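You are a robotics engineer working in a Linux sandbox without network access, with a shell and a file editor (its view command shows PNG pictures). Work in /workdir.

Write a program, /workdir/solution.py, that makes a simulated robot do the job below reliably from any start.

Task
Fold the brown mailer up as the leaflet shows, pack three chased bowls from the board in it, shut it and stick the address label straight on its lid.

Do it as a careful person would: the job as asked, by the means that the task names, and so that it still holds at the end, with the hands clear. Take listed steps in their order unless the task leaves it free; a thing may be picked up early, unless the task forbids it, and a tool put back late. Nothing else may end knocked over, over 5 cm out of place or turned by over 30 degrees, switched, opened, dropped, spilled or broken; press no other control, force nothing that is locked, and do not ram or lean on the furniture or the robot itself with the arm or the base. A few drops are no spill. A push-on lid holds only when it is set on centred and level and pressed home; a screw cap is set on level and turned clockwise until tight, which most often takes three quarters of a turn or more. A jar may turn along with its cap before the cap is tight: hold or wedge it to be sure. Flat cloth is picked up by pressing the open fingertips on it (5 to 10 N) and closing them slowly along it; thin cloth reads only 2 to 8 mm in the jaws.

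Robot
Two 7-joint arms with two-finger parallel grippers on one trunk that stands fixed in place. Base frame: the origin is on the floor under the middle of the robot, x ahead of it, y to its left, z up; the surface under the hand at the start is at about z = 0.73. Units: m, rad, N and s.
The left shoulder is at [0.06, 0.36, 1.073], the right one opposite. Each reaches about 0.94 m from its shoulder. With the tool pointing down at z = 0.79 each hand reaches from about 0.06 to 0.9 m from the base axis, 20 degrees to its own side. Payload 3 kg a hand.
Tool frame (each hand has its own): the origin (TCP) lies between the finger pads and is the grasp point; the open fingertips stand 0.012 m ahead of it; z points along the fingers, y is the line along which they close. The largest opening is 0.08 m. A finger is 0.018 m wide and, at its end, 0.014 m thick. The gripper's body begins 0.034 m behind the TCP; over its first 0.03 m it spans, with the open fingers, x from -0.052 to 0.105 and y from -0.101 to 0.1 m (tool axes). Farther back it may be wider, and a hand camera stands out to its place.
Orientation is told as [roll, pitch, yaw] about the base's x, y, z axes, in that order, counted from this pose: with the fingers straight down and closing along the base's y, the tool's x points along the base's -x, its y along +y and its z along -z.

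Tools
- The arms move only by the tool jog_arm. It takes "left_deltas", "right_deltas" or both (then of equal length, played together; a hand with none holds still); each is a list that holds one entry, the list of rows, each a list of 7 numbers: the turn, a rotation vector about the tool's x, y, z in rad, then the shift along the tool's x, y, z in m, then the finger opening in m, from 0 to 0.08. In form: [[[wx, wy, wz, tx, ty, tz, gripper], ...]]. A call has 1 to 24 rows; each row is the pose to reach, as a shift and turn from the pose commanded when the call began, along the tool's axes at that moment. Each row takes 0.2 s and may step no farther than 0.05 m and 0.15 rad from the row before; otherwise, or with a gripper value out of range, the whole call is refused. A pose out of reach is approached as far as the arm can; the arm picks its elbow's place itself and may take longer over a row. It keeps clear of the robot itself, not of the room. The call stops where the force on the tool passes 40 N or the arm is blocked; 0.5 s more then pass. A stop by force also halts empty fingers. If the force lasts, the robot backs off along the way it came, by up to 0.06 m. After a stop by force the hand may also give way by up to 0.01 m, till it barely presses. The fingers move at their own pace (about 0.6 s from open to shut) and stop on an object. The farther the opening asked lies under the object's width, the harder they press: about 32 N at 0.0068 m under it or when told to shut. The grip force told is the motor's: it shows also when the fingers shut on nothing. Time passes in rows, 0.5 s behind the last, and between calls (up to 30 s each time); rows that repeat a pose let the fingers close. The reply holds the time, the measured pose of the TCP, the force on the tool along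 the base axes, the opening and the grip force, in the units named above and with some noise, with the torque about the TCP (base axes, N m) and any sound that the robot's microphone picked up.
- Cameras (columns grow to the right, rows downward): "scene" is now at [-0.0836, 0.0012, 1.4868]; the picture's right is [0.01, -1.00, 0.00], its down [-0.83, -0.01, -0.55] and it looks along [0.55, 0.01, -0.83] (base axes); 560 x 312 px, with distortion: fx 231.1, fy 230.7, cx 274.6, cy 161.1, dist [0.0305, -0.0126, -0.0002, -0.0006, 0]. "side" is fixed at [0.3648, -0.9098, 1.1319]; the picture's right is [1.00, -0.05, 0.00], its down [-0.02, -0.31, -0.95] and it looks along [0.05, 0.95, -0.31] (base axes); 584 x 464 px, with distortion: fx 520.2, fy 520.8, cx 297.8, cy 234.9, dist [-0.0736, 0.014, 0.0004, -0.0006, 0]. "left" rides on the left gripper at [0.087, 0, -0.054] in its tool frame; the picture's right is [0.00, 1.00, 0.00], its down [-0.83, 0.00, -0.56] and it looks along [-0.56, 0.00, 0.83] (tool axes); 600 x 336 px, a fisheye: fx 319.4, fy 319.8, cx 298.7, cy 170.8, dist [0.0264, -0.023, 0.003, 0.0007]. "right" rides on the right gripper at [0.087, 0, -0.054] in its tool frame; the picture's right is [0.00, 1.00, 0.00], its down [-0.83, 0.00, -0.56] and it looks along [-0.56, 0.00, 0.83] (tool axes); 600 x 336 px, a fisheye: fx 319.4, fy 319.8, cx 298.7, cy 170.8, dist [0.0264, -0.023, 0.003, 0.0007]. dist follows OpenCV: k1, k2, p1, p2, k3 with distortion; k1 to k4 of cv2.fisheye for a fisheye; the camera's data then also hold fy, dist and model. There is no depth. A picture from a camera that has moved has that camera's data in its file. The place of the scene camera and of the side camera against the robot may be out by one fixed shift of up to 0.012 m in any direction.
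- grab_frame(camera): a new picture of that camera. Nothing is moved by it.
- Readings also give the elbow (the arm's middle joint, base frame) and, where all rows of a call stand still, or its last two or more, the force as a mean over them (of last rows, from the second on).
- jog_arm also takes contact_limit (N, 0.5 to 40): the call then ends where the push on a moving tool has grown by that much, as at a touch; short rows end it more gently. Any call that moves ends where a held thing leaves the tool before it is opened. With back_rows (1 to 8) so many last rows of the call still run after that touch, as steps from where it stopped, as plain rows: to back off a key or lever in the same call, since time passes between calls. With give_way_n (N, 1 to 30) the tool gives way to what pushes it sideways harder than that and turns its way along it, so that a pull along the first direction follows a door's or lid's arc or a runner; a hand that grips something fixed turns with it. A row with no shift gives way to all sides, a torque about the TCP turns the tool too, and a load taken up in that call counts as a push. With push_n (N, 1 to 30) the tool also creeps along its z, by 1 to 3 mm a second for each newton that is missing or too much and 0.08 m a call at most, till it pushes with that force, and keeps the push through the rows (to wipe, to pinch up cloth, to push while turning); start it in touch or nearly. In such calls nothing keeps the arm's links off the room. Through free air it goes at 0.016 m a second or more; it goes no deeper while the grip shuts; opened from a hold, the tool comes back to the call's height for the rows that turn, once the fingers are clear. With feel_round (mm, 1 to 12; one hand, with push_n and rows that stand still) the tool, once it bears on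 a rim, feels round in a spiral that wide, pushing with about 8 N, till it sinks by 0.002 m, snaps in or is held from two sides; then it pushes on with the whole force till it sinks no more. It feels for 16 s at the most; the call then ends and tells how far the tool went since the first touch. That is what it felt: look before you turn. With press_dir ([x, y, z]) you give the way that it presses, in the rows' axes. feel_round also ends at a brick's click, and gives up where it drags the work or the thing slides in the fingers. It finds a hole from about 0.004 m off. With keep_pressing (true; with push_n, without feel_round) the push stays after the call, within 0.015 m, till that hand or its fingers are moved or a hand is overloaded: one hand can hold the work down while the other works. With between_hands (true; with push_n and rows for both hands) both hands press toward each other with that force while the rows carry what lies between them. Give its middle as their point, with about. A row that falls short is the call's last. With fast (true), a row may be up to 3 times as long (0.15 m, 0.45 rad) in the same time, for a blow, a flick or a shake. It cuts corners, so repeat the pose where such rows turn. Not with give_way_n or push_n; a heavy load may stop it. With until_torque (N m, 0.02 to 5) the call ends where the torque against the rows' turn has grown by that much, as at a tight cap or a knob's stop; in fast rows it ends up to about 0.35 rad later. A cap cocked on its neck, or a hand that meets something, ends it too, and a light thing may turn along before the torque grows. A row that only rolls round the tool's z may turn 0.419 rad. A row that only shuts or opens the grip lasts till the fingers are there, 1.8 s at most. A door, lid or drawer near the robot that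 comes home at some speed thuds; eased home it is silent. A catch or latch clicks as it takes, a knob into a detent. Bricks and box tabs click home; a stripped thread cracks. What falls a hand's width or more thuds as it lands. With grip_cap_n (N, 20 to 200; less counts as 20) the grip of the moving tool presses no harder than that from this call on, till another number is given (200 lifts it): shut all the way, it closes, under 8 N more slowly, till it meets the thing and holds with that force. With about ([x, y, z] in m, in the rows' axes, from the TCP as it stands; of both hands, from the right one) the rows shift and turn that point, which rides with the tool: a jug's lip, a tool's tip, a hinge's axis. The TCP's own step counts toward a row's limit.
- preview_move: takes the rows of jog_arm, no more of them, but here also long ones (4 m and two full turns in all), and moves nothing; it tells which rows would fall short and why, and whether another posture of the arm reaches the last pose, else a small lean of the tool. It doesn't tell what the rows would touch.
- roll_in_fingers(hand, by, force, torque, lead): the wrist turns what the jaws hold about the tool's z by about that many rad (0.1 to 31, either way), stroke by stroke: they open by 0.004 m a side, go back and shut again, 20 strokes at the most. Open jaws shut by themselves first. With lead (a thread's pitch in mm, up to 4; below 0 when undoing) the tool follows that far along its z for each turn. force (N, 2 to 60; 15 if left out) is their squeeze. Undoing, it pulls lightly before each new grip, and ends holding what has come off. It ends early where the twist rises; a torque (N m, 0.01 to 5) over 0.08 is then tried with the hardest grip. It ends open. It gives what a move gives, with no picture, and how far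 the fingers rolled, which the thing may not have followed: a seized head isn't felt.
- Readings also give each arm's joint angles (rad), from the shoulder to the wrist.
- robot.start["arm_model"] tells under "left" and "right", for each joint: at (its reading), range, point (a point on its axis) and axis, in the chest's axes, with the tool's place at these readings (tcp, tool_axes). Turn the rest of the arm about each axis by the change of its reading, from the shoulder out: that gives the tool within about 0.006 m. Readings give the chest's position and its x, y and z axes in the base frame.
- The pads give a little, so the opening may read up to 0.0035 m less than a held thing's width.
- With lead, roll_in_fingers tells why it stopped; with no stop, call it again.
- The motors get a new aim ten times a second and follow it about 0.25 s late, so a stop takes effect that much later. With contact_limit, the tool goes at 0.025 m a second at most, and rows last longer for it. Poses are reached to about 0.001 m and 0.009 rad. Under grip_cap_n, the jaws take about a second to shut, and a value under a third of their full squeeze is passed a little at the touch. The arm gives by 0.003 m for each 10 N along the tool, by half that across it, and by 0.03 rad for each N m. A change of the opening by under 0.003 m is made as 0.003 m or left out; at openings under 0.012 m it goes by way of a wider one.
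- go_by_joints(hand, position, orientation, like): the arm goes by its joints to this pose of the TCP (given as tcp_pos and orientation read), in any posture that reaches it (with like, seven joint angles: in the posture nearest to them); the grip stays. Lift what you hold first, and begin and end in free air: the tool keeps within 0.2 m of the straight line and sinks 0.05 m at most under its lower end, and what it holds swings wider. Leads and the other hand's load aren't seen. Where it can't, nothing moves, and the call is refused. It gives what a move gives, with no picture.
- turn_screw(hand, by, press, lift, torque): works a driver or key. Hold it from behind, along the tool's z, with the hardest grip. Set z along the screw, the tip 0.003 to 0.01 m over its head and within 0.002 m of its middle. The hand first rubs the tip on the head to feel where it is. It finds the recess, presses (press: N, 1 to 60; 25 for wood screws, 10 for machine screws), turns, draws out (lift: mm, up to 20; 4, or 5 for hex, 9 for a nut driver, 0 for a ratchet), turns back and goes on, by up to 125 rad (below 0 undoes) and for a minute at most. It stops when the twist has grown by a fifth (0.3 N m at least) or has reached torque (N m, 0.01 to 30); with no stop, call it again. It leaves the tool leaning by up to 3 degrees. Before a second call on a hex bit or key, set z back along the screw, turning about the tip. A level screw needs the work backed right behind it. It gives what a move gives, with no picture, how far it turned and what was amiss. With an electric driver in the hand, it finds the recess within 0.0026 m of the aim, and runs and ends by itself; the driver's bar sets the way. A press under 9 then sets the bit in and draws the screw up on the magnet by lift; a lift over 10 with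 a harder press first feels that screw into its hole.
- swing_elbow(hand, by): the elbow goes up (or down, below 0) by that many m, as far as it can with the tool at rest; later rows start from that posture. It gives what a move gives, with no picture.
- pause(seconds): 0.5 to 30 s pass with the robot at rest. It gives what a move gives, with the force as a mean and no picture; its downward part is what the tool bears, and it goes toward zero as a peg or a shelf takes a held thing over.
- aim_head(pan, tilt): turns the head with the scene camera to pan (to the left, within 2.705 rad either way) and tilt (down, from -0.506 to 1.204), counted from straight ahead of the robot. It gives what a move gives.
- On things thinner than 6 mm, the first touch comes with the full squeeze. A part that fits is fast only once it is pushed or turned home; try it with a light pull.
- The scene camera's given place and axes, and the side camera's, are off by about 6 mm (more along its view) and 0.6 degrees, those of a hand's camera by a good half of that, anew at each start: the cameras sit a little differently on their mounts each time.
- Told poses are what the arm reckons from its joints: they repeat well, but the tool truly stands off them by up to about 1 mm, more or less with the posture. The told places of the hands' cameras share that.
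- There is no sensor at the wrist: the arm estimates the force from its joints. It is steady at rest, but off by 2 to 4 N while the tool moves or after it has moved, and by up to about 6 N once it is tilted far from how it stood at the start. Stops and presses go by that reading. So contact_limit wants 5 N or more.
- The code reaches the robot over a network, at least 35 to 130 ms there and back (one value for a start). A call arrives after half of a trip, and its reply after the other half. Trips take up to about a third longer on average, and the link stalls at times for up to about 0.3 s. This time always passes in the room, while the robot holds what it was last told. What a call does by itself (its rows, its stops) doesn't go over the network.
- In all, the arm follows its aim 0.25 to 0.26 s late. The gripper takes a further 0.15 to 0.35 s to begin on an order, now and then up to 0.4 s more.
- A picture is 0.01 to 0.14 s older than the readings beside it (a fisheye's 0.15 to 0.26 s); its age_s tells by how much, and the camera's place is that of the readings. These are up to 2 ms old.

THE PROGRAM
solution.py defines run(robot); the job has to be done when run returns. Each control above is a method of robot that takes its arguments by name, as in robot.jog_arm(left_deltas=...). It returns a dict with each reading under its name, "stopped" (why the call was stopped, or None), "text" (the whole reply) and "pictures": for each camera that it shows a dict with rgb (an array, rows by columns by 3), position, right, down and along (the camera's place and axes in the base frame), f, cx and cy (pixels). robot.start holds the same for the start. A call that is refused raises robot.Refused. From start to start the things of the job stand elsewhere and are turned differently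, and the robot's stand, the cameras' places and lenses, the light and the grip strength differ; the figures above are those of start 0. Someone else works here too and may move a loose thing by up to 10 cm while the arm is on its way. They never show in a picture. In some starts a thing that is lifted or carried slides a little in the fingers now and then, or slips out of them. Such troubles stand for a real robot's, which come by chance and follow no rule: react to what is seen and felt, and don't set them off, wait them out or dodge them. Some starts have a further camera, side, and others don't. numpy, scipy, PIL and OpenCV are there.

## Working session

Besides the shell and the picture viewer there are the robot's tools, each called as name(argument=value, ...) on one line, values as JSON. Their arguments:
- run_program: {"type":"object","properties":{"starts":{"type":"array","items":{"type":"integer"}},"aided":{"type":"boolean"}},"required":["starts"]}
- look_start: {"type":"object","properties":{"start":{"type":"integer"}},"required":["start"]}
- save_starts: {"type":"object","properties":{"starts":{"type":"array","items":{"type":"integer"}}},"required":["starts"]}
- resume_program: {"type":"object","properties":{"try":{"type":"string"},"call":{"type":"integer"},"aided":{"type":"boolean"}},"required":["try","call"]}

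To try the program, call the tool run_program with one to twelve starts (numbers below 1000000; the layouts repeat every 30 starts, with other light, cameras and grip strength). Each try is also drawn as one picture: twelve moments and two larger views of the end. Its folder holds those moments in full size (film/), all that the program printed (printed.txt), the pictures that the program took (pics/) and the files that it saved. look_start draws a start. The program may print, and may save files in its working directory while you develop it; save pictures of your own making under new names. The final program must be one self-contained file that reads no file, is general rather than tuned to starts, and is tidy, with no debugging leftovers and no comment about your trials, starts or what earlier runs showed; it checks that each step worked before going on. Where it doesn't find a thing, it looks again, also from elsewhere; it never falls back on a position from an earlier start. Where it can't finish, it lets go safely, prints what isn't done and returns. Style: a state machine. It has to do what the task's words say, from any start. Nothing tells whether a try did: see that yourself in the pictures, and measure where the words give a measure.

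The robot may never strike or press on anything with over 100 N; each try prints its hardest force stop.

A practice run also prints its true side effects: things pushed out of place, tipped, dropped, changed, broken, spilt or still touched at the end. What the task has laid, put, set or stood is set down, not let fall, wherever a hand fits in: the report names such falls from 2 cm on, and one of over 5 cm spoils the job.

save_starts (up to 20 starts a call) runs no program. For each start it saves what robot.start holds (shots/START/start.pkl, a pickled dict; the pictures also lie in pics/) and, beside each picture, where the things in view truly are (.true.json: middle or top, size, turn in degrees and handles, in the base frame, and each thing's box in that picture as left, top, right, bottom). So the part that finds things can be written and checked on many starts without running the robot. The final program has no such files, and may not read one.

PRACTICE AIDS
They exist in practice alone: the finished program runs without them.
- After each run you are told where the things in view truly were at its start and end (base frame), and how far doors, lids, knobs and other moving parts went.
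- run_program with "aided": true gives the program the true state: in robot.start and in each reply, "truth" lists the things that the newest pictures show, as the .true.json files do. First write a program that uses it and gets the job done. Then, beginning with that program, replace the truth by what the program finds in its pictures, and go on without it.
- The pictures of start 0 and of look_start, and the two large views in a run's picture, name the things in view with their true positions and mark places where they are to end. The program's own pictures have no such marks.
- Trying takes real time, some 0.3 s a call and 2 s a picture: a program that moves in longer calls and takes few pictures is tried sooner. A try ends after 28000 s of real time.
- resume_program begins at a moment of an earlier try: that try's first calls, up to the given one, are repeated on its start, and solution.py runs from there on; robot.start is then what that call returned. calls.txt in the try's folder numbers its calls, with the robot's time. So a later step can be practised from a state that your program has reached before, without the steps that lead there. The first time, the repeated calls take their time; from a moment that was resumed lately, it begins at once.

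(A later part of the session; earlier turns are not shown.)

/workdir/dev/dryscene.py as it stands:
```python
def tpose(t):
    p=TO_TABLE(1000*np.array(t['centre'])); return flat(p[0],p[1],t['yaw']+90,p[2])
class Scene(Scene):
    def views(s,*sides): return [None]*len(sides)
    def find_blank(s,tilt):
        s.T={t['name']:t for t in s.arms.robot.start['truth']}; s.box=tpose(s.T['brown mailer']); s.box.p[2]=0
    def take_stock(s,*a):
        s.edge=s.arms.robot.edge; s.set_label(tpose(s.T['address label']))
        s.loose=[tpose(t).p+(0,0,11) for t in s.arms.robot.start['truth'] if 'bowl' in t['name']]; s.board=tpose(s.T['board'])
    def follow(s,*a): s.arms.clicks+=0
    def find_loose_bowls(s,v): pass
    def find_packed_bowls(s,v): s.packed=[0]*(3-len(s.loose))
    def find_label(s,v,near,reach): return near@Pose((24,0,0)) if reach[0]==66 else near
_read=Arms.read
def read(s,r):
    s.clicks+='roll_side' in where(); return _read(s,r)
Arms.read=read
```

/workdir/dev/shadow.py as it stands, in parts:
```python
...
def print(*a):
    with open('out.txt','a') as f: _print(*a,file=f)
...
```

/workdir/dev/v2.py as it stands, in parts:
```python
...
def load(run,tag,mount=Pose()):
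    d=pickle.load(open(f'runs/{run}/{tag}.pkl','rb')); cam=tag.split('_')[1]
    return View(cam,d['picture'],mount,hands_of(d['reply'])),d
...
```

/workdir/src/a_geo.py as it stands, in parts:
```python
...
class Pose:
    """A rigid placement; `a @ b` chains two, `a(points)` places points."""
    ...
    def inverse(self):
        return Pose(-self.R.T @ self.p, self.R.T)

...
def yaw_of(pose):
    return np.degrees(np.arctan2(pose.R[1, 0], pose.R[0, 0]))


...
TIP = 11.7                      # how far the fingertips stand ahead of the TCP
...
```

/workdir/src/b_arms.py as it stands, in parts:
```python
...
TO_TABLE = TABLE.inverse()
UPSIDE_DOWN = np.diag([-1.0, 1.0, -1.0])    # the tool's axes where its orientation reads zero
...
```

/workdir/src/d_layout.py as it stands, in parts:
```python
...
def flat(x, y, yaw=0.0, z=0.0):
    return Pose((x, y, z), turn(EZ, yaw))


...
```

```bash
cd /workdir && cat dev/dry.py; cat dev/dq.py; cat dev/lg.py
```

```text
exec(open('/workdir/dev/dry0.py').read())
import io,contextlib
if os.environ.get('EL'): EL.update(eval(os.environ['EL']))
for arg in sys.argv[1].split(','):
    n,e=arg.split(':'); r=Fake(int(n),float(e),len(sys.argv)>2); r.job=Job(r)
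    with contextlib.redirect_stdout(io.StringIO()) as out:
        try: r.job.run()
        except Failed as t: print('FAILED',t)
    print(f'== {arg} t={r.st["time"]:.0f} calls={r.calls} swings={r.swings}',*[l for l in out.getvalue().split('\n') if l.startswith(('Not','FAIL','Trouble'))])
    G={}
    for (kind,w),(v,x) in r.issues.items():
        if not ('card' in kind and v>-2.5): G.setdefault(kind,[]).append((v,x,w))
    for kind,L in G.items():
        seen={}
        for v,x,w in L:
            k=w.split('<')[0].split(':')[0]
            if k not in seen or v<seen[k][0]: seen[k]=(v,x,w)
        print('  '+kind+':',' | '.join(f'{v:.0f} {x} @{w}' for v,x,w in list(seen.values())[:5]),f'(+{len(seen)-5})'*(len(seen)>5))
"""dq.py layout edge hand nstates [pattern] -> joints after each call"""
exec(open('/workdir/dev/dry0.py').read())
import io,contextlib
r=Fake(int(sys.argv[1]),float(sys.argv[2]),False); r.job=job=Job(r); h=sys.argv[3]; S=job.states()[:int(sys.argv[4])]; job.states=lambda:S
tell=r.tell; O=[]
def t2():
    P,_,t,R=fk(h,r.q[h]); O.append(f'{where():45s} {np.round(r.q[h],2).tolist()} tcp={TO_TABLE(1000*t).round()} W={TO_TABLE(1000*P[5]).round()} gap={gap(r.q["left"],r.q["right"])[0]}'); return tell()
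r.tell=t2
with contextlib.redirect_stdout(io.StringIO()): job.run()
last=None
for o in O:
    if (len(sys.argv)<6 or re.search(sys.argv[5],o[:45])) and o[45:100]!=last: print(o)
    last=o[45:100]
print(r.lim[h].round(2).tolist())
import sys,pickle,numpy as np
np.set_printoptions(precision=1,suppress=True,linewidth=220)
f=open(f'/workdir/runs/{sys.argv[1]}/log.pkl','rb'); L=[]
while f.peek(1): L.append(pickle.load(f))
a,b=float(sys.argv[2]),float(sys.argv[3])
H=sys.argv[4] if len(sys.argv)>4 else 'lr'
T=lambda p:np.array([-p[1],p[0],p[2]])
for i,r in enumerate(L):
    if a<=r['time']<=b:
        o=[]
        for h,k in (('left',-1),('right',1)):
            if h[0] in H:
                p=T(np.array(r[h+'_tcp_pos'])*1000)-(0,0,730)
                o.append(f"{h[0]} {p} F{np.round(T(r[h+'_contact_force']))} w{1000*r[h+'_gripper_width']:.0f}"+(f" q{np.round(r[h+'_joint angles'],2).tolist()}" if 'q' in H else ''))
        print(f"{r['time']:.0f}",*o,r['where'])
```

```bash
cd /workdir && cat dev/dry0.py dev/shadow.py dev/dev2.py
```

```text
"""joint-level dry run: dry.py layout edge [card]"""
import sys,pickle,json,glob,os
os.chdir('/workdir')
for f in 'src/a_geo.py src/b_arms.py src/c_moves.py src/d_layout.py src/d_view.py src/d_scene.py dev/chk.py dev/dev2.py dev/dryscene.py src/e_job.py'.split(): exec(compile(open(f).read(),f,'exec'))
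DRY=True
class Fake:
    class Refused(Exception): pass
    def __init__(s,n,edge,card):
        s.start=pickle.load(open(f'shots/{n}/start.pkl','rb')); s.edge=edge; s.card=card; s.issues={}; s.rec=[]
        T={}
        for f in glob.glob(f'shots/{n}/pics/*.true.json'):
            d=json.load(open(f))
            for t in (d if isinstance(d,list) else d['things']): T[t['name']+(str(t['centre']) if 'bowl' in t['name'] else '')]=t
        if 'board' not in T:
            b=sorted(t['centre'] for k,t in T.items() if 'bowl' in k); T['board']={'name':'board','centre':np.mean(b,0),'yaw':np.degrees(np.arctan2(b[-1][1]-b[0][1],b[-1][0]-b[0][0]))-90}
        s.start['truth']=list(T.values()); s.st={k:v for k,v in s.start.items() if k not in('truth','pictures')}; s.st.update(text='',stopped=None); s.calls=0; s.swings=0
        s.q={h:np.array(s.st[h+'_joint angles']) for h in HAND.values()}; s.w={h:80 for h in s.q}; s.lim={h:np.array(s.start['arm_model'][h]['range']).T for h in s.q}
    def issue(s,kind,value,extra=''):
        k=(kind,where())
        if k not in s.issues or value<s.issues[k][0]: s.issues[k]=(value,extra)
    def ik(s,h,q,p,R):
        lo,hi=s.lim[h]; q=np.array(q,float)
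        for _ in range(40):
            P,A,t,Q=fk(h,q); e=np.r_[p-t,0.3*Rotation.from_matrix(R@Q.T).as_rotvec()]
            if np.linalg.norm(e)<1e-4: break
            J=np.vstack([np.cross(A,t-P).T,A.T*0.3])
            for _ in range(2):
                d=J.T@np.linalg.solve(J@J.T+1e-4*np.eye(6),e); J=J*~((q+d<lo+.03)|(q+d>hi-.03))
            q=np.clip(q+d*min(1,0.1/np.abs(d).max()),lo+.03,hi-.03)
        if np.linalg.norm(e)>2e-3: s.issue('REACH '+h,-1000*np.linalg.norm(e),str(np.round(q,1)))
        m=np.minimum(q-lo,hi-q)
        if m.min()<0.06: s.issue('limit '+h,m.min(),f'j{m.argmin()+1}')
        return q
    def tell(s):
        for h,q in s.q.items():
            _,_,t,R=fk(h,q); s.st[h+'_tcp_pos']=list(t); s.st[h+'_orientation']=list(Rotation.from_matrix(R@UPSIDE_DOWN).as_euler('xyz')); s.st[h+'_joint angles']=list(q)
        return dict(s.st)
    def check(s,free):
        g=gap(s.q['left'],s.q['right'])
        if g[0]<20: s.issue('gap',g[0],f'{g[1]}/{g[2]}')
        T={}
        for h,q in s.q.items():
            P,_,t,R=fk(h,q); T[h]=TO_TABLE@Pose(1000*t,R); W=TO_TABLE(1000*P)
            if h=='left' and W[3,0]<-450: s.issue('elbow',W[3,0])
            if W[5,1]<70 and abs(W[5,0])<260: s.issue('trunk '+h,W[5,1],str(W[5].round()))
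            if s.card:
                sc=s.job.scene; pts,l=hand_pts(s.w[h]); Q=T[h](pts)
                if Q[l>=4][:,2].min()<4 and Q[l>=4][Q[l>=4][:,2]<4][:,1].max()>s.edge: s.issue('table '+h,Q[l>=4][:,2].min())
                if sc.feeder:
                    d=np.maximum(distance_to(sc.feeder,FEEDER,Q),Q[:,2]-75).min()
                    if d<6: s.issue('feeder '+h,d)
                    d=min(np.maximum(np.linalg.norm(Q[:,:2]-b[:2],axis=1)-27,Q[:,2]-32).min() for b in sc.loose+[vec(0,0,0)])
                    if d<6 and 'pack' not in where(): s.issue('bowl '+h,d)
                if free and h in free and T[h].p[2]<330:
                    n,(d,b)=min(hcard(T[h],s.w[h],sc.angles,sc.box).items(),key=lambda t:t[1][0])
                    if d<3: s.issue('card '+h,d,f'{n}:{b}')
        if np.linalg.norm(T['left'].p-T['right'].p)<300:
            d=hh(T['left'],s.w['left'],T['right'],s.w['right'])
            if d[0]<6: s.issue('hands',*d)
    def jog_arm(s,**kw):
        s.calls+=1; base={h:fk(h,s.q[h])[2:] for h in s.q}; rows={h:np.array(kw[h+'_deltas'][0]) for h in s.q if h+'_deltas' in kw}
        f=sys._getframe(); free=False
        while f: free|=f.f_code.co_name=='go'; f=f.f_back
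        n=len(next(iter(rows.values()))); assert n<=24
        for i in range(n):
            for h,r in rows.items():
                prev=r[i-1] if i else np.zeros(7); r=r[i]
                assert np.linalg.norm(r[3:6]-prev[3:6])<=0.05,'shift'; assert (Rotation.from_rotvec(prev[:3]).inv()*Rotation.from_rotvec(r[:3])).magnitude()<=0.15,'turn'; assert 0<=r[6]<=0.08
                t,R=base[h]; s.q[h]=s.ik(h,s.q[h],t+R@r[3:6],R@Rotation.from_rotvec(r[:3]).as_matrix()); s.w[h]=r[6]*1000
                k=where(); s.st[h+'_gripper_width']=r[6] or (0.052 if 'pack' in k else 0.009 if 'hold_wall' in k else 0.0003 if 'label' in k else 0.003)
            s.rec.append(('row',where(),{h:(base[h][0]+base[h][1]@r[i][3:6],base[h][1]@Rotation.from_rotvec(r[i][:3]).as_matrix()) for h,r in rows.items()}))
            if s.card is not None: s.check(free and rows)
        s.st['time']+=0.5+0.2*n; return s.tell()
    def go_by_joints(s,hand,position,orientation,like):
        s.swings+=1; q0=s.q[hand]; q1=s.ik(hand,like,np.array(position),Rotation.from_euler('xyz',orientation).as_matrix()@UPSIDE_DOWN)
        a,b=fk(hand,q0)[2],fk(hand,q1)[2]
        for u in np.linspace(0,1,7)[1:]:
            s.q[hand]=q0+u*(q1-q0); p=fk(hand,s.q[hand])[2]; d=1000*segd(p,p,a,b+1e-6)
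            if d>45: s.issue('bulge',-d,hand)
            if p[2]<min(a[2],b[2])-0.02: s.issue('sinks',1000*(p[2]-min(a[2],b[2])),hand)
            s.check([hand])
        s.st['time']+=2.5; return s.tell()
    def pause(s,seconds): s.st['time']+=seconds; return s.tell()
    def aim_head(s,**k): return s.tell()
    def grab_frame(s,camera): s.st['time']+=0.2; return {}

# ---- dev: vision with the truth beside it
_print=print
def print(*a):
    with open('out.txt','a') as f: _print(*a,file=f)
def tpose(t):
    p=TO_TABLE(1000*np.array(t['centre'])); return flat(p[0],p[1],t.get('yaw',-90)+90,p[2])
def err(a,b):
    d=b.inverse()@a; return f'{d.p[0]:.0f},{d.p[1]:.0f},{yaw_of(d):.0f}'
def abbr(k): return ''.join(w[0] for w in k.split()).upper()
class Scene(Scene):
    n=0; truth={}; bowls=[]
    def view(s,c):
        g=s.arms.robot.grab_frame(camera=c); s.n+=1
        for t in g.get('truth') or []: s.truth[t['name']]=(s.arms.reply['time'],t)
        s.bowls=[tpose(t).p for t in g.get('truth') or [] if 'bowl' in t['name']] or s.bowls
        pickle.dump({'picture':g['pictures'][c],'truth':g.get('truth'),'reply':{k:v for k,v in s.arms.reply.items() if k not in('pictures','truth')},'expected':(s.box.p,s.box.R,dict(s.angles)),'mount':(s.mounts[c].p,s.mounts[c].R),'redness':s.card_redness,'where':where()},open(f'p{s.n:02d}_{c}.pkl','wb'))
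        return View(c,g['pictures'][c],s.mounts[c],s.arms.hands.values())
    def fresh(s,name):
        t,x=s.truth.get(name,(-9,None)); return x if t==s.arms.reply['time'] else None
    def take_stock(s,*a):
        try: super().take_stock(*a)
        finally: print('   stock',f'M={s.box.p[:2]} y{yaw_of(s.box):.0f} edge',s.edge and round(s.edge),*[f'{n[-6:]} e{err(p,tpose(s.truth[n][1]))}' for n,p in (('brown mailer',s.box),('board',s.board),('address label',s.label)) if p and n in s.truth],*[s.mounts[c].p for c in HAND.values()])
    def follow(s,views,creases):
        old=s.box; super().follow(views,creases); names=[n for c in creases for n in (c[:1] if isinstance(c,tuple) else (c,))]
        T={TN[k[13:]]:s.fresh(k)['now'] for k in s.truth if k.startswith('brown mailer ') and s.fresh(k) and 'now' in s.fresh(k)}; M=s.fresh('brown mailer')
        print(f'   <{s.n} t{s.arms.reply["time"]:.0f}> M={s.box.p[0]:.0f},{s.box.p[1]:.0f},{yaw_of(s.box):.0f} d={err(s.box,old)}',f'e={err(s.box,tpose(M))}' if M else '',f'q{clearness(s.sights(views,s.angles),s.box):.1f}',
              *[f'{abbr(k)}={s.angles[k]:.0f}'+(f'({T[k]:.0f})' if k in T else '') for k in s.angles if k in names or abs(T.get(k,s.angles[k])-s.angles[k])>6])
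    def find_loose_bowls(s,v):
        super().find_loose_bowls(v); print(f'   <{s.n}> loose',*[f'{b[0]:.0f},{b[1]:.0f}'+(f'(e{min(np.linalg.norm((b-t)[:2]) for t in s.bowls):.0f})' if s.bowls else '') for b in s.loose])
    def find_packed_bowls(s,v):
        super().find_packed_bowls(v); print('   packed',*[f'{b[0]:.0f},{b[1]:.0f}' for b in s.packed])
    def find_label(s,views,near,reach):
        p=super().find_label(views,near,reach); t=s.fresh('address label')
        print(f'   <{s.n}> label',p and err(p,near),p and t and f"e={p.p-tpose(t).p} y{yaw_of(p)-yaw_of(tpose(t)):.0f} t{t['tilt']}"); return p

# ---- dev helpers
import pickle
np.set_printoptions(precision=1,suppress=True,linewidth=200)
def short(n): return ''.join(w[0] for w in n[13:].split()).upper() if 'lid'!=n[13:] else 'LID'
TN={'front wall':'front','back wall':'back','lid':'lid','tuck flap':'tuck'}
for _s in HAND.values():
    TN.update({f'{_s} front ear':f'{_s} front ear',f'{_s} back ear':f'{_s} back ear',f'{_s} outer wall':f'{_s} outer',f'{_s} wall top':f'{_s} top',f'{_s} inner wall':f'{_s} inner',f'{_s} lid wing':f'{_s} wing'})
PRESET={}; LOG=[]
def reach(side,T):
    d=T.inverse()((side*360,60,343))+(0,0,207); return np.hypot(np.hypot(d[0],d[1])-88,d[2])
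START=[None]
def fk(h,q,S=None):
    S=S or START[0]
    m=S['arm_model'][h]; R=np.eye(3); t=np.array(S['chest position'],float); P=[];A=[]
    for p,a,q0,qq in zip(m['point'],m['axis'],m['at'],q):
        p=np.array(p);a=np.array(a)/np.linalg.norm(a); P.append(R@p+t); A.append(R@a)
        r=Rotation.from_rotvec(a*(qq-q0)).as_matrix(); t=t+R@(p-r@p); R=R@r
    return np.array(P),np.array(A),R@np.array(m['tcp'])+t,R@np.array(m['tool_axes']).T
def caps(h,q):
    P,A,tcp,R=fk(h,q); W=P[5]; f=-A[4] if A[4]@(W-P[3])<0 else A[4]; n=A[5]*(-1 if h=='left' else 1); z=R[:,2]
    c7=tcp-0.207*z
    return {'fork':(W+.085*n,W+.085*n-.13*f,.043),'fore':(W-.26*f,W-.17*f+.03*n,.055),'l6':(W-.01*n,W+.04*n,.048),'l6b':(W,c7,.045),'l7':(c7-.04*z,c7+.09*z,.045),'body':(tcp-.07*z-.075*R[:,1],tcp-.07*z+.075*R[:,1],.03),'elbow':(P[3]-.06*A[3],P[3]+.06*A[3],.06)}
def segd(a,b,c,d):
    s=np.linspace(0,1,12)[:,None]; p=a+s*(b-a); u=d-c; t=np.clip((p-c)@u/(u@u),0,1)[:,None]; return np.linalg.norm(p-c-t*u,axis=1).min()
def gap(ql,qr):
    L,R=caps('left',ql),caps('right',qr)
    return min((round(1000*(segd(a,b,c,d)-r-s)),i,j) for i,(a,b,r) in L.items() for j,(c,d,s) in R.items())
DRY=False
import sys
def where():
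    f=sys._getframe(); o=[]
    while f:
        if isinstance(f.f_locals.get('self'),Job) and f.f_code.co_name not in('run','<lambda>','carry_out'): o.append(f'{f.f_code.co_name}:{f.f_lineno-f.f_code.co_firstlineno}'); job=f.f_locals['self']
        f=f.f_back
    return '<'.join(o[:2])
def snapshot():
    f=sys._getframe()
    while f:
        j=f.f_locals.get('self')
        if isinstance(j,Job) and hasattr(j,'labelled'):
            s=j.scene; P=lambda p:p and (p.p.tolist(),p.R.tolist())
            return dict(box=P(s.box),angles={k:float(v) for k,v in s.angles.items()},edge=s.edge and float(s.edge),board=P(s.board),label=P(s.label),loose=[b.tolist() for b in s.loose],packed=[b.tolist() for b in s.packed],mounts={c:P(m) for c,m in s.mounts.items()},redness={c:float(v) for c,v in s.card_redness.items()},holding=list(j.holding),latched=list(j.latched))
        f=f.f_back
def resumed(robot):
    job=Job(robot); s=job.scene; S=STATE; P=lambda p:Pose(p[0],np.array(p[1]))
    s.box=P(S['box']); s.angles.update(S['angles']); s.edge=S['edge']; s.board=P(S['board']); s.set_label(P(S['label'])); s.loose=[np.array(b) for b in S['loose']]; s.packed=[np.array(b) for b in S['packed']]
    s.mounts.update({c:P(m) for c,m in S['mounts'].items()}); s.card_redness=S['redness']; job.holding=set(S['holding']); job.latched=set(S['latched'])
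    for k,h in job.arms.hands.items():
        if robot.start[h.name+'_finger_force']>5: h.opening=0.0
        a=P(S['aim'][k])
        if np.linalg.norm(a.p-h.pose.p)<15: h.aim=a
    return job
def go_on(job,first,last=99):
    S=job.states()[first:last]; job.states=lambda:S; job.run()
def truth(job,*cams):
    T={t['name']:t for c in cams or ('scene',) for t in job.arms.robot.grab_frame(camera=c)['truth']}
    return {('box' if n=='brown mailer' else TN.get(n[13:],n)):t for n,t in T.items()}
Arms0=Arms
class Arms(Arms0):
    def __init__(s,robot):
        START[0]=robot.start; s.reply=robot.start; super().__init__(robot)
    def read(s,r):
        super().read(r); s.reply=r
        if DRY: return r
        LOG.append({**{k:v for k,v in r.items() if k not in ('pictures','truth')},'where':where(),'aim':{k:(s[k].aim.p,s[k].aim.R) for k in HAND},'job':snapshot()}); pickle.dump(LOG[-1],open('log.pkl','ab'))
        g=gap(r['left_joint angles'],r['right_joint angles'])
        if g[0]<15: print('   gap',g,f"t={r['time']:.0f}",where())
        for l in s.reply['text'].split('\n'):
            if l and not l.startswith(('time','left_','right_','chest','head','left joints allow','right joints allow','stops so far')): print('   !!',l[:130],f"t={r['time']:.0f}",where())
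        return r
    def sh(s,tag,*sides):
        o=f'[{tag}] t={s.reply["time"]:.0f}'
        for k in sides:
            h=s[k]; o+=f' {h.name[0]} tip={h.pose((0,0,TIP))} e={h.pose.p-h.aim.p} F={h.force} w={h.width:.1f}'
        print(o)
```

```bash
cd /workdir && for n in 0 20 15 5 17; do echo "--- $n"; dev/o 082_start$n 200 | head -24; done; nproc
```

```text
--- 0
find the things, attempt 1
   stock M=[ -4.9 393.2] y37 edge 216 mailer e0,0,0 board e-0,-4,-0  label e1,-0,-1 [0.1 0.2 0.4] [ 2.4 -2.2 -0. ]
   <9 t39> M=-5,393,37 d=0,0,0 e=0,0,0 q1.6
lift the front wall, attempt 1
   <11 t61> M=-7,317,2 d=-7,9,2 e=1,-0,-0 q1.6
   <13 t83> M=-4,317,1 d=-4,9,1 e=0,-0,-0 q1.6
   <15 t104> M=-3,317,0 d=-3,9,0 e=1,-0,0 q1.6
   <17 t125> M=-3,316,0 d=-3,8,0 e=0,0,0 q1.6
   <19 t146> M=-2,317,0 d=-2,9,0 e=1,-0,0 q1.6
   <21 t168> M=-2,316,0 d=-2,9,0 e=0,0,0 q1.6
Trouble: the blank does not slide into place
   <23 t172> M=-2,316,0 d=0,-0,-0 e=0,0,0 q1.6 F=1 LFE=0(0) RFE=0(0)
lift the front wall, attempt 2
   <25 t195> M=-1,316,1 d=-1,9,1 e=1,0,1 q1.6
   <27 t216> M=-1,316,0 d=-1,8,0 e=1,-0,0 q1.6
   <29 t238> M=-2,316,0 d=-2,8,0 e=1,0,0 q1.6
   <31 t260> M=-2,316,0 d=-2,8,0 e=1,-0,0 q1.6
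   <33 t281> M=-2,317,0 d=-2,9,0 e=1,1,0 q1.6
   <35 t303> M=-2,316,0 d=-2,8,0 e=-0,0,0 q1.6
Trouble: the blank does not slide into place
   <37 t307> M=-2,316,0 d=0,-0,0 e=0,0,0 q1.6 F=1 LFE=0(0) RFE=1(0)
lift the front wall, attempt 3
   <39 t329> M=-2,316,0 d=-2,8,0 e=0,-0,0 q1.6
   <41 t350> M=-2,316,0 d=-2,8,0 e=0,0,0 q1.6
--- 20
find the things, attempt 1
   stock M=[-51.9 407.6] y-26 edge 265 mailer e0,-0,-0 board e0,-3,-0  label e-1,-1,-0 [ 0.6 -2.3 -0.6] [-0.2 -0.4 -6.6]
   <9 t36> M=-52,408,-26 d=0,0,0 e=0,-0,-0 q1.4
lift the front wall, attempt 1
   <11 t55> M=-17,347,-5 d=-17,-5,-5 e=-0,-1,0 q1.5
   <13 t76> M=-17,347,-5 d=-17,-5,-5 e=-0,-1,0 q1.5
   <15 t96> M=-17,347,-5 d=-17,-5,-5 e=-0,-1,0 q1.5
   <17 t116> M=-17,347,-5 d=-17,-5,-5 e=-0,-1,0 q1.5
   <19 t137> M=-17,347,-5 d=-17,-6,-5 e=-0,-1,0 q1.5
   <21 t157> M=-17,347,-5 d=-17,-5,-5 e=-0,-1,0 q1.5
Trouble: the blank does not slide into place
   <23 t161> M=-17,347,-5 d=0,0,0 e=0,-1,0 q1.5 F=2 LFE=0(0) RFE=0(0)
lift the front wall, attempt 2
   <25 t183> M=-17,347,-5 d=-17,-5,-5 e=-0,-1,0 q1.5
   <27 t203> M=-17,347,-5 d=-17,-5,-5 e=-0,-1,0 q1.5
   <29 t224> M=-17,347,-5 d=-17,-5,-5 e=0,-1,0 q1.5
   <31 t244> M=-17,347,-4 d=-17,-5,-4 e=-0,-1,1 q1.5
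   <33 t264> M=-17,348,-5 d=-17,-5,-5 e=-0,-0,0 q1.5
   <35 t284> M=-17,348,-5 d=-17,-5,-5 e=-0,-0,0 q1.5
Trouble: the blank does not slide into place
   <37 t288> M=-17,347,-5 d=0,-0,-0 e=-0,-1,0 q1.5 F=3 LFE=0(0) RFE=-1(0)
lift the front wall, attempt 3
   <39 t310> M=-17,347,-4 d=-17,-5,-4 e=-0,-1,1 q1.5
   <41 t331> M=-17,348,-4 d=-17,-5,-4 e=-0,-1,1 q1.5
--- 15
find the things, attempt 1
   stock M=[-33.  549.7] y74 edge 315 mailer e-1,-1,-0 board e1,-1,0  label e1,-3,-0 [ 1.5 -1.4 -7.7] [-0.8  3.2  1. ]
   <9 t37> M=-33,550,74 d=0,0,-0 e=-1,-1,-0 q1.5
lift the front wall, attempt 1
   <11 t62> M=14,391,7 d=27,-12,7 e=1,-1,-1 q1.4
   <13 t84> M=9,390,6 d=22,-13,6 e=0,-1,0 q1.4
   <15 t104> M=11,390,7 d=24,-12,7 e=1,-2,-0 q1.4
   <17 t124> M=11,389,7 d=24,-14,7 e=1,-2,-0 q1.4
   <19 t144> M=12,390,7 d=25,-12,7 e=1,-2,-0 q1.4
   <21 t164> M=11,390,7 d=24,-12,7 e=0,-2,-0 q1.4
Trouble: the blank does not slide into place
   <23 t168> M=11,391,7 d=-0,0,0 e=0,-1,-0 q1.4 F=0(-0) LFE=0(0) RFE=0(0)
lift the front wall, attempt 2
   <25 t190> M=12,390,7 d=25,-13,7 e=0,-2,-0 q1.4
   <27 t210> M=13,391,7 d=26,-11,7 e=1,-2,-0 q1.4
   <29 t231> M=11,391,7 d=24,-11,7 e=1,-2,-0 q1.4
   !! stopped in row 12 (left hand): OVER t=242 slide:8<bring_to_edge:9
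   <31 t253> M=11,390,7 d=24,-12,7 e=0,-2,-0 q1.4
   <33 t273> M=10,390,7 d=23,-13,7 e=0,-1,-0 q1.4
   <35 t293> M=10,390,7 d=23,-13,7 e=0,-2,-0 q1.4
Trouble: the blank does not slide into place
   <37 t297> M=10,390,7 d=-0,0,-0 e=-0,-2,-0 q1.5 F=0(-0) LFE=0(0) RFE=0(0)
lift the front wall, attempt 3
   <39 t319> M=11,391,7 d=24,-12,7 e=1,-2,-0 q1.4
--- 5
find the things, attempt 1
   stock M=[-51.6 521.9] y-67 edge 314 mailer e-1,-0,-0 board e-1,-2,1  label e-1,3,0 [ 1.2  1.5 -4.1] [-0.3  0.9  5.4]
   <9 t37> M=-52,522,-67 d=-0,0,0 e=-1,-0,-0 q1.6
lift the front wall, attempt 1
   <11 t63> M=-4,390,-7 d=-31,-12,-7 e=-0,0,-0 q1.5
   <13 t85> M=-3,392,-7 d=-30,-10,-7 e=-0,0,0 q1.5
   <15 t107> M=-4,392,-7 d=-30,-10,-7 e=-1,0,0 q1.5
   <17 t128> M=-2,392,-6 d=-28,-10,-6 e=-1,1,1 q1.5
   <19 t150> M=-4,390,-7 d=-30,-12,-7 e=-1,-0,-0 q1.5
   <21 t172> M=-4,391,-7 d=-31,-11,-7 e=-0,0,1 q1.5
Trouble: the blank does not slide into place
   <23 t177> M=-4,391,-7 d=-0,0,0 e=-0,0,1 q1.5 F=0(-0) LFE=0(0) RFE=0(0)
lift the front wall, attempt 2
   <25 t200> M=-3,392,-7 d=-29,-10,-7 e=-1,0,0 q1.5
   <27 t222> M=-4,392,-7 d=-31,-9,-7 e=-1,0,0 q1.5
   <29 t244> M=-6,390,-8 d=-33,-12,-8 e=-0,-0,0 q1.5
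   <31 t266> M=-5,390,-7 d=-32,-12,-7 e=-1,-0,1 q1.5
   <33 t288> M=10,393,-3 d=-17,-9,-3 e=-1,0,1 q1.5
   <35 t311> M=30,410,-1 d=3,8,-1 e=-1,1,-0 q1.5
Trouble: the blank does not slide into place
   <37 t315> M=30,409,-1 d=0,-0,0 e=-1,0,-0 q1.5 F=0 LFE=-1(0) RFE=0(0)
lift the front wall, attempt 3
   !! right hand out of reach, approached as far as the arm can: row 3 (row 3: joint 6 at its end (1 is at the shoulder); short by 0.006 t=336 lift_front:17
Trouble: out of reach, approached as far as the arm can: row 3 (row 3: joint 6 at its end (1 is at the shoulder); short by 0.006 m and 0.035 rad)
--- 17
find the things, attempt 1
   stock M=[ 20.8 433.3] y-20 edge 315 mailer e-0,0,-0 board e-1,-5,0  label e-1,0,-0 [-1.2  1.5 -6.1] [ 1.1 -1.5 -5.2]
   <9 t38> M=21,433,-20 d=-0,0,0 e=-0,0,-0 q1.5
lift the front wall, attempt 1
   !! stopped in row 20 (right hand): the force on the tool passed its limit at 130 N 
Trouble: stopped in row 20 (right hand): the force on the tool passed its limit at 130 N 
Trouble: what was held has slipped out of the fingers
   <11 t52> M=21,433,-20 d=0,-0,-0 e=-0,0,-0 q1.5 F=0(0) LFE=2(-0) RFE=0(-0)
lift the front wall, attempt 2
   !! stopped in row 20 (right hand): the force on the tool passed its limit at 136 N 
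Trouble: stopped in row 20 (right hand): the force on the tool passed its limit at 136 N 
Trouble: what was held has slipped out of the fingers
   <13 t69> M=21,433,-20 d=-0,-0,0 e=-0,0,-0 q1.5 F=0(0) LFE=2(-0) RFE=0(-0)
lift the front wall, attempt 3
   !! stopped in row 20 (right hand): the force on the tool passed its limit at 191 N 
Trouble: stopped in row 20 (right hand): the force on the tool passed its limit at 191 N 
   <15 t85> M=21,434,-20 d=0,0,-0 e=-0,0,-0 q1.5 F=0(0) LFE=2(-0) RFE=0(-0)
Not done: lift the front wall; crease the front wall; start the back crease; lift the back wall; crease the back wall; fold the left ears in; raise the left side; roll the left side in; fold the right
2
```

```bash
cd /workdir && cat > /tmp/n.py <<'E'
exec(open('/workdir/dev/dry0.py').read())
import builtins
pr=builtins.print
for n in (0,20,15,5,21,14,7,9,27):
    f=open(f'runs/082_start{n}/log.pkl','rb'); L=[]
    while f.peek(1): L.append(pickle.load(f))
    out=open(f'runs/082_start{n}/out.txt').read()
    M=[(float(m[1]),flat(*map(float,m.groups()[1:4]))) for m in re.finditer(r'<\d+ t(\d+)> M=(\S+),(\S+),(\S+)',out)]
    k=0
    for i,r in enumerate(L[:-1]):
        if r['where'].startswith('slide:8') and not L[i+1]['where'].startswith('slide:8'):
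            box=next(b for t,b in M if t>r['time']); o=[]
            for h in ('left','right'):
                R=Rotation.from_euler('xyz',r[h+'_orientation']).as_matrix()@UPSIDE_DOWN
                P=box.inverse()@TO_TABLE@Pose(1000*np.array(r[h+'_tcp_pos']),R)
                o+=[P((0,0,TIP)).round(0),round(yaw_of(P)),np.round(TO_TABLE.R@r[h+'_contact_force'])]
            pr(n,*o); k+=1
            if k>1: break
E
python3 /tmp/n.py; sed -n 1,60p dev/chk.py
```

```text
0 [-128.  122.    1.] -167 [-1.  0.  0.] [149. 114.   1.] -167 [-0.  1. -2.]
0 [-132.  121.    1.] -166 [-1. -0.  0.] [144. 116.   1.] -166 [-0.  1. -2.]
20 [-132.  122.    1.] -160 [-0. -1.  0.] [144. 146.   1.] -160 [ 1. -0. -1.]
20 [-133.  122.    1.] -160 [ 0. -2.  0.] [143. 146.   1.] -160 [ 1. -0. -0.]
15 [-147.  158.    1.] -172 [-0. -0.  0.] [128. 126.   0.] -172 [-3.  0.  6.]
15 [-146.  156.    1.] -171 [-2.  1. -0.] [130. 127.   1.] -171 [ 1. -1.  2.]
5 [-124.  124.    2.] -158 [-2.  0. -1.] [151. 159.   1.] -158 [ 5. -1.  0.]
5 [-125.  123.    1.] -158 [ 1. -0. -1.] [150. 157.   1.] -158 [ 3. -1.  1.]
21 [-131.  122.    1.] -165 [-0. -2. -0.] [146. 121.   1.] -165 [-0.  1.  0.]
14 [-129.  121.    1.] -166 [-2.  2.  3.] [148. 116.   1.] -166 [ 0. -0.  2.]
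7 [-128.  125.    1.] -167 [ 0. -1.  0.] [150. 115.   1.] -167 [-2.  0. -0.]
9 [-144.  119.    1.] -164 [-1. -0.  0.] [134. 124.   1.] -164 [-1. -2.  1.]
27 [-137.  133.    1.] -165 [ 0.  0. -1.] [140. 133.   1.] -165 [1. 1. 0.]

# ---- dev only: clearance checks
def _poly_pts(P,d=3.0):
    xy=P[:,:2]; lo=xy.min(0); hi=xy.max(0); out=[]
    for a,b in zip(xy,np.roll(xy,-1,0)):
        n=max(2,int(np.linalg.norm(b-a)/d)); out+=list(np.linspace(a,b,n,endpoint=False))
    for x in np.arange(lo[0]+3,hi[0],6):
        for y in np.arange(lo[1]+3,hi[1],6):
            if cv2.pointPolygonTest(xy.astype(np.float32),(float(x),float(y)),False)>0: out.append((x,y))
    out=np.array(out); return np.c_[out,np.full(len(out),MID)]
PPTS={n:_poly_pts(v[3]) for n,v in PANELS.items()}
BOXN=['tip','tip','fin','fin','fin2','fin2','body','body2','block','stalk','cam','wrist']
def box_sdf(P,B):
    c=(B[:,0]+B[:,1])/2; h=(B[:,1]-B[:,0])/2
    q=np.abs(P[:,None,:]-c)-h
    d=np.linalg.norm(np.maximum(q,0),axis=2)+np.minimum(q.max(2),0)
    q=np.stack([np.hypot(P[:,0],P[:,1])-44,q[:,-1,2]],1)
    d[:,-1]=np.linalg.norm(np.maximum(q,0),axis=1)+np.minimum(q.max(1),0)
    return d
_hp={}
def hand_pts(w):
    w=round(w)
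    if w not in _hp:
        out=[];lab=[]
        for i,(lo,hi) in enumerate(hand_boxes(w)[:-1]):
            g=np.stack(np.meshgrid(*[np.linspace(a,b,max(2,int((b-a)/9)+1)) for a,b in zip(lo,hi)],indexing='ij'),-1).reshape(-1,3)
            e=((np.abs(g-lo)<1e-6)|(np.abs(g-hi)<1e-6)).sum(1)>=2
            out+=list(g[e]); lab+=[i]*e.sum()
        for z in np.linspace(-108,-270,10):
            for a in range(0,360,24): out.append((44*cos(a),44*sin(a),z)); lab.append(11)
        _hp[w]=(np.array(out),np.array(lab))
    return _hp[w]
def hh(A,wa,B,wb):
    best=(1e9,'')
    for (A,wa,B,wb,sw) in ((A,wa,B,wb,0),(B,wb,A,wa,1)):
        P,l=hand_pts(wa); d=box_sdf((B.inverse()@A)(P),hand_boxes(wb)); i,j=np.unravel_index(d.argmin(),d.shape)
        n=(BOXN[l[i]],BOXN[j])
        if d[i,j]<best[0]: best=(d[i,j],'/'.join(n[::-1] if sw else n))
    return best
def hcard(T,w,angles,frame=Pose(),skip=()):
    """clearance of each panel to the hand; fingers are ignored on the panels in skip"""
    F=fold(angles); out={}; B=hand_boxes(w); Ti=T.inverse()@frame
    for n in PANELS:
        d=box_sdf((Ti@F[n])(PPTS[n]),B).min(0)-MID
        if n in skip: d[:6]=1e3
        out[n]=(d.min(),BOXN[d.argmin()])
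    return out
def worst(d,k=2):
    return ' '.join(f'{n}:{v[1]}={v[0]:.0f}' for n,v in sorted(d.items(),key=lambda t:t[1][0])[:k])
def henv(T,w):
    P,l=hand_pts(w); Q=T(P); m=l>=2
    lo=Q[m][:,2].min(); low=Q[Q[:,2]<85]; low2=Q[Q[:,2]<38]
    return lo,(low[:,0].min(),low[:,0].max()) if len(low) else (0,0),(low2[:,0].min(),low2[:,0].max()) if len(low2) else (0,0)
```

```bash
cd /workdir && cat > /tmp/s.py <<'E'
import pickle,glob,re,collections
C=collections.OrderedDict()
for d in sorted(glob.glob('/workdir/runs/0[5-8]*/log.pkl')):
    f=open(d,'rb')
    while f.peek(1):
        r=pickle.load(f)
        if r.get('stopped'):
            k=(re.sub(r'[\d.]+','#',r['stopped'])[:230],r.get('where','').split('<')[0].split(':')[0]); C.setdefault(k,[]).append(d.split('/')[3]+'@%d'%r['time'])
for k,v in sorted(C.items()): print(k,len(v),v[-3:])
E
python3 /tmp/s.py; for n in 7 9 27 21 14; do echo "--- $n"; dev/o 082_start$n 170 | grep -v "^   <" | head -40; done
```

```text
--- 7
find the things, attempt 1
   stock M=[-33.  562.5] y36 edge 365 mailer e0,0,-0 board e-1,2,-0  label e1,2,-0 [ 2.8  2.2 -1.8] [ 0.1  1.1 -9.4]
lift the front wall, attempt 1
Trouble: the front wall is not in the fingers
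lift the front wall, attempt 2
   !! stopped in row 9 (right hand): the force on the tool passed its limit at 41 N 
   !! stopped in row 8 (right hand): the force on the tool passed its limit at 42 N 
Trouble: the front wall is not in the fingers
lift the front wall, attempt 3
crease the front wall, attempt 1
start the back crease, attempt 1
lift the back wall, attempt 1
crease the back wall, attempt 1
fold the left ears in, attempt 1
raise the left side, attempt 1
roll the left side in, attempt 1
   !! stopped in row 2 (left hand): the held thing left the tool; the commanded pose is now the measured one t=514 roll_side:26<fold_side:10
Trouble: what was held has slipped out of the fingers
roll the left side in, attempt 2
   !! stopped in row 10 (left hand): the force on the tool passed its limit at 47 N 
   !! stopped in row 7 (left hand): the force on the tool passed its limit at 42 N 
   !! stopped in row 7 (left hand): the force on the tool passed its limit at 44 N 
   !! stopped in row 7 (left hand): the force on the tool passed its limit at 48 N 
Trouble: stopped in row 7 (left hand): the force on the tool passed its limit at 48 N 
   !! stopped in row 3 (left hand): the force on the tool passed its limit at 43 N 
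   !! stopped in row 3 (left hand): the force on the tool passed its limit at 42 N 
roll the left side in, attempt 3
   !! stopped in row 10 (left hand): the force on the tool passed its limit at 47 N 
   !! stopped in row 6 (left hand): the force on the tool passed its limit at 43 N 
   !! stopped in row 7 (left hand): the force on the tool passed its limit at 48 N 
   !! stopped in row 7 (left hand): the force on the tool passed its limit at 49 N 
Trouble: stopped in row 7 (left hand): the force on the tool passed its limit at 49 N 
   !! stopped in row 2 (left hand): the force on the tool passed its limit at 46 N 
   !! stopped in row 8 (left hand): the force on the tool passed its limit at 42 N 
   !! stopped in row 3 (left hand): the force on the tool passed its limit at 45 N 
   !! stopped in row 7 (left hand): the force on the tool passed its limit at 42 N 
   !! stopped in row 7 (left hand): OVER t=660 succeeds:2<withdraw:10
Not done: roll the left side in; fold the right ears in; raise the right side; roll the right side in; pack the bowls; fold the tuck flap; fold the left wing; fold the ri
--- 9
find the things, attempt 1
   stock M=[  4.5 588.6] y-21 edge 464 mailer e-1,-1,0 board e-1,-3,1  label e-1,1,1 [0.9 0.2 9.4] [-0.2 -1.4  5.5]
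lift the front wall, attempt 1
crease the front wall, attempt 1
start the back crease, attempt 1
lift the back wall, attempt 1
crease the back wall, attempt 1
fold the left ears in, attempt 1
raise the left side, attempt 1
roll the left side in, attempt 1
   !! stopped in row 1 (left hand): the held thing left the tool; the commanded pose is now the measured one t=399 roll_side:28<fold_side:10
Trouble: what was held has slipped out of the fingers
roll the left side in, attempt 2
roll the left side in, attempt 3
   !! stopped in row 10 (left hand): the force on the tool passed its limit at 42 N 
   !! stopped in row 8 (left hand): the force on the tool passed its limit at 48 N 
   !! stopped in row 7 (left hand): the force on the tool passed its limit at 45 N 
   !! stopped in row 8 (left hand): the force on the tool passed its limit at 44 N 
Trouble: stopped in row 8 (left hand): the force on the tool passed its limit at 44 N 
   !! stopped in row 3 (left hand): the force on the tool passed its limit at 42 N 
Not done: roll the left side in; fold the right ears in; raise the right side; roll the right side in; pack the bowls; fold the tuck flap; fold the left wing; fold the ri
--- 27
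find the things, attempt 1
   stock M=[ 53.8 498.4] y6 edge 315 mailer e-0,0,0 board e-0,-1,0  label e-0,-0,0 [ 1.2  1.  -0.1] [-1.8 -0.4 -1.5]
lift the front wall, attempt 1
crease the front wall, attempt 1
start the back crease, attempt 1
lift the back wall, attempt 1
crease the back wall, attempt 1
fold the left ears in, attempt 1
raise the left side, attempt 1
roll the left side in, attempt 1
   !! stopped in row 1 (left hand): the held thing left the tool; the commanded pose is now the measured one t=399 roll_side:28<fold_side:10
Trouble: what was held has slipped out of the fingers
roll the left side in, attempt 2
roll the left side in, attempt 3
   !! stopped in row 11 (left hand): the force on the tool passed its limit at 48 N 
   !! stopped in row 8 (left hand): the force on the tool passed its limit at 45 N 
   !! stopped in row 7 (left hand): the force on the tool passed its limit at 42 N 
   !! stopped in row 8 (left hand): the force on the tool passed its limit at 43 N 
Trouble: stopped in row 8 (left hand): the force on the tool passed its limit at 43 N 
Not done: roll the left side in; fold the right ears in; raise the right side; roll the right side in; pack the bowls; fold the tuck flap; fold the left wing; fold the ri
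--- 21
find the things, attempt 1
   stock M=[-129.3  616.2] y11 edge 515 mailer e1,0,-0  label e2,-3,-1 [-0.2  1.5 -1.1] [ 3.1 -2.6 -1.1]
lift the front wall, attempt 1
Trouble: the front wall is not in the fingers
lift the front wall, attempt 2
crease the front wall, attempt 1
start the back crease, attempt 1
lift the back wall, attempt 1
crease the back wall, attempt 1
   !! stopped (left hand): the force on the tool passed its limit at 184 N 
Trouble: stopped (left hand): the force on the tool passed its limit at 184 N 
crease the back wall, attempt 2
   !! right hand out of reach, approached as far as the arm can: row 17 (row 17: the arm would meet the other arm; short by 0.01 m and 0 t=308 push_back_over:9
Trouble: out of reach, approached as far as the arm can: row 17 (row 17: the arm would meet the other arm; short by 0.01 m and 0.035 rad)
crease the back wall, attempt 3
   !! right hand out of reach, approached as far as the arm can: row 15 (row 15: the arm would meet the other arm; short by 0.012 m and  t=339 push_back_over:9
   !! the left forearm leant on something, up to 19 N t=339 push_back_over:9
Trouble: out of reach, approached as far as the arm can: row 15 (row 15: the arm would meet the other arm; short by 0.012 m and 0.035 rad)
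   !! the left forearm leant on something, up to 17 N t=343 succeeds:2<withdraw:10
Not done: crease the back wall; fold the left ears in; raise the left side; roll the left side in; fold the right ears in; raise the right side; roll the right side in; p
--- 14
find the things, attempt 1
   stock M=[-115.   483.9] y-6 edge 266 mailer e-0,-0,-1 board e1,0,-0  label e-1,-2,-1 [ 1.4  2.5 -0.8] [ 1.3  0.7 -3.3]
lift the front wall, attempt 1
crease the front wall, attempt 1
start the back crease, attempt 1
lift the back wall, attempt 1
   !! stopped in row 8 (left hand): OVER t=209 lift_back:8
Trouble: stopped in row 8 (left hand): the force on the tool passed its limit at 40 N 
lift the back wall, attempt 2
crease the back wall, attempt 1
fold the left ears in, attempt 1
raise the left side, attempt 1
roll the left side in, attempt 1
   !! heard: click, click t=454 roll_side:37<fold_side:10
fold the right ears in, attempt 1
raise the right side, attempt 1
roll the right side in, attempt 1
   !! heard: click, click t=598 roll_side:37<fold_side:10
pack the bowls, attempt 1
   packed 48,22
   packed 48,21 -45,24
   packed 48,20 2,-8 -45,23
fold the tuck flap, attempt 1
fold the left wing, attempt 1
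fold the right wing, attempt 1
bend the lid forward, attempt 1
shut the lid, attempt 1
   !! stopped in row 9 (right hand): the held thing left the tool; the commanded pose is now the measured one t=902 shut:20
stick the label on, attempt 1
Trouble: what was held has slipped out of the fingers
Trouble: it found no way there; nothing moved
stick the label on, attempt 2
Trouble: it found no way there; nothing moved
Trouble: it found no way there; nothing moved
stick the label on, attempt 3
Trouble: it found no way there; nothing moved
Trouble: it found no way there; nothing moved
Not done: stick the label onTraceback (most recent call last):
  File "/tmp/s.py", line 7, in <module>
    if r.get('stopped'):
       ^^^^^
AttributeError: 'list' object has no attribute 'get'
```

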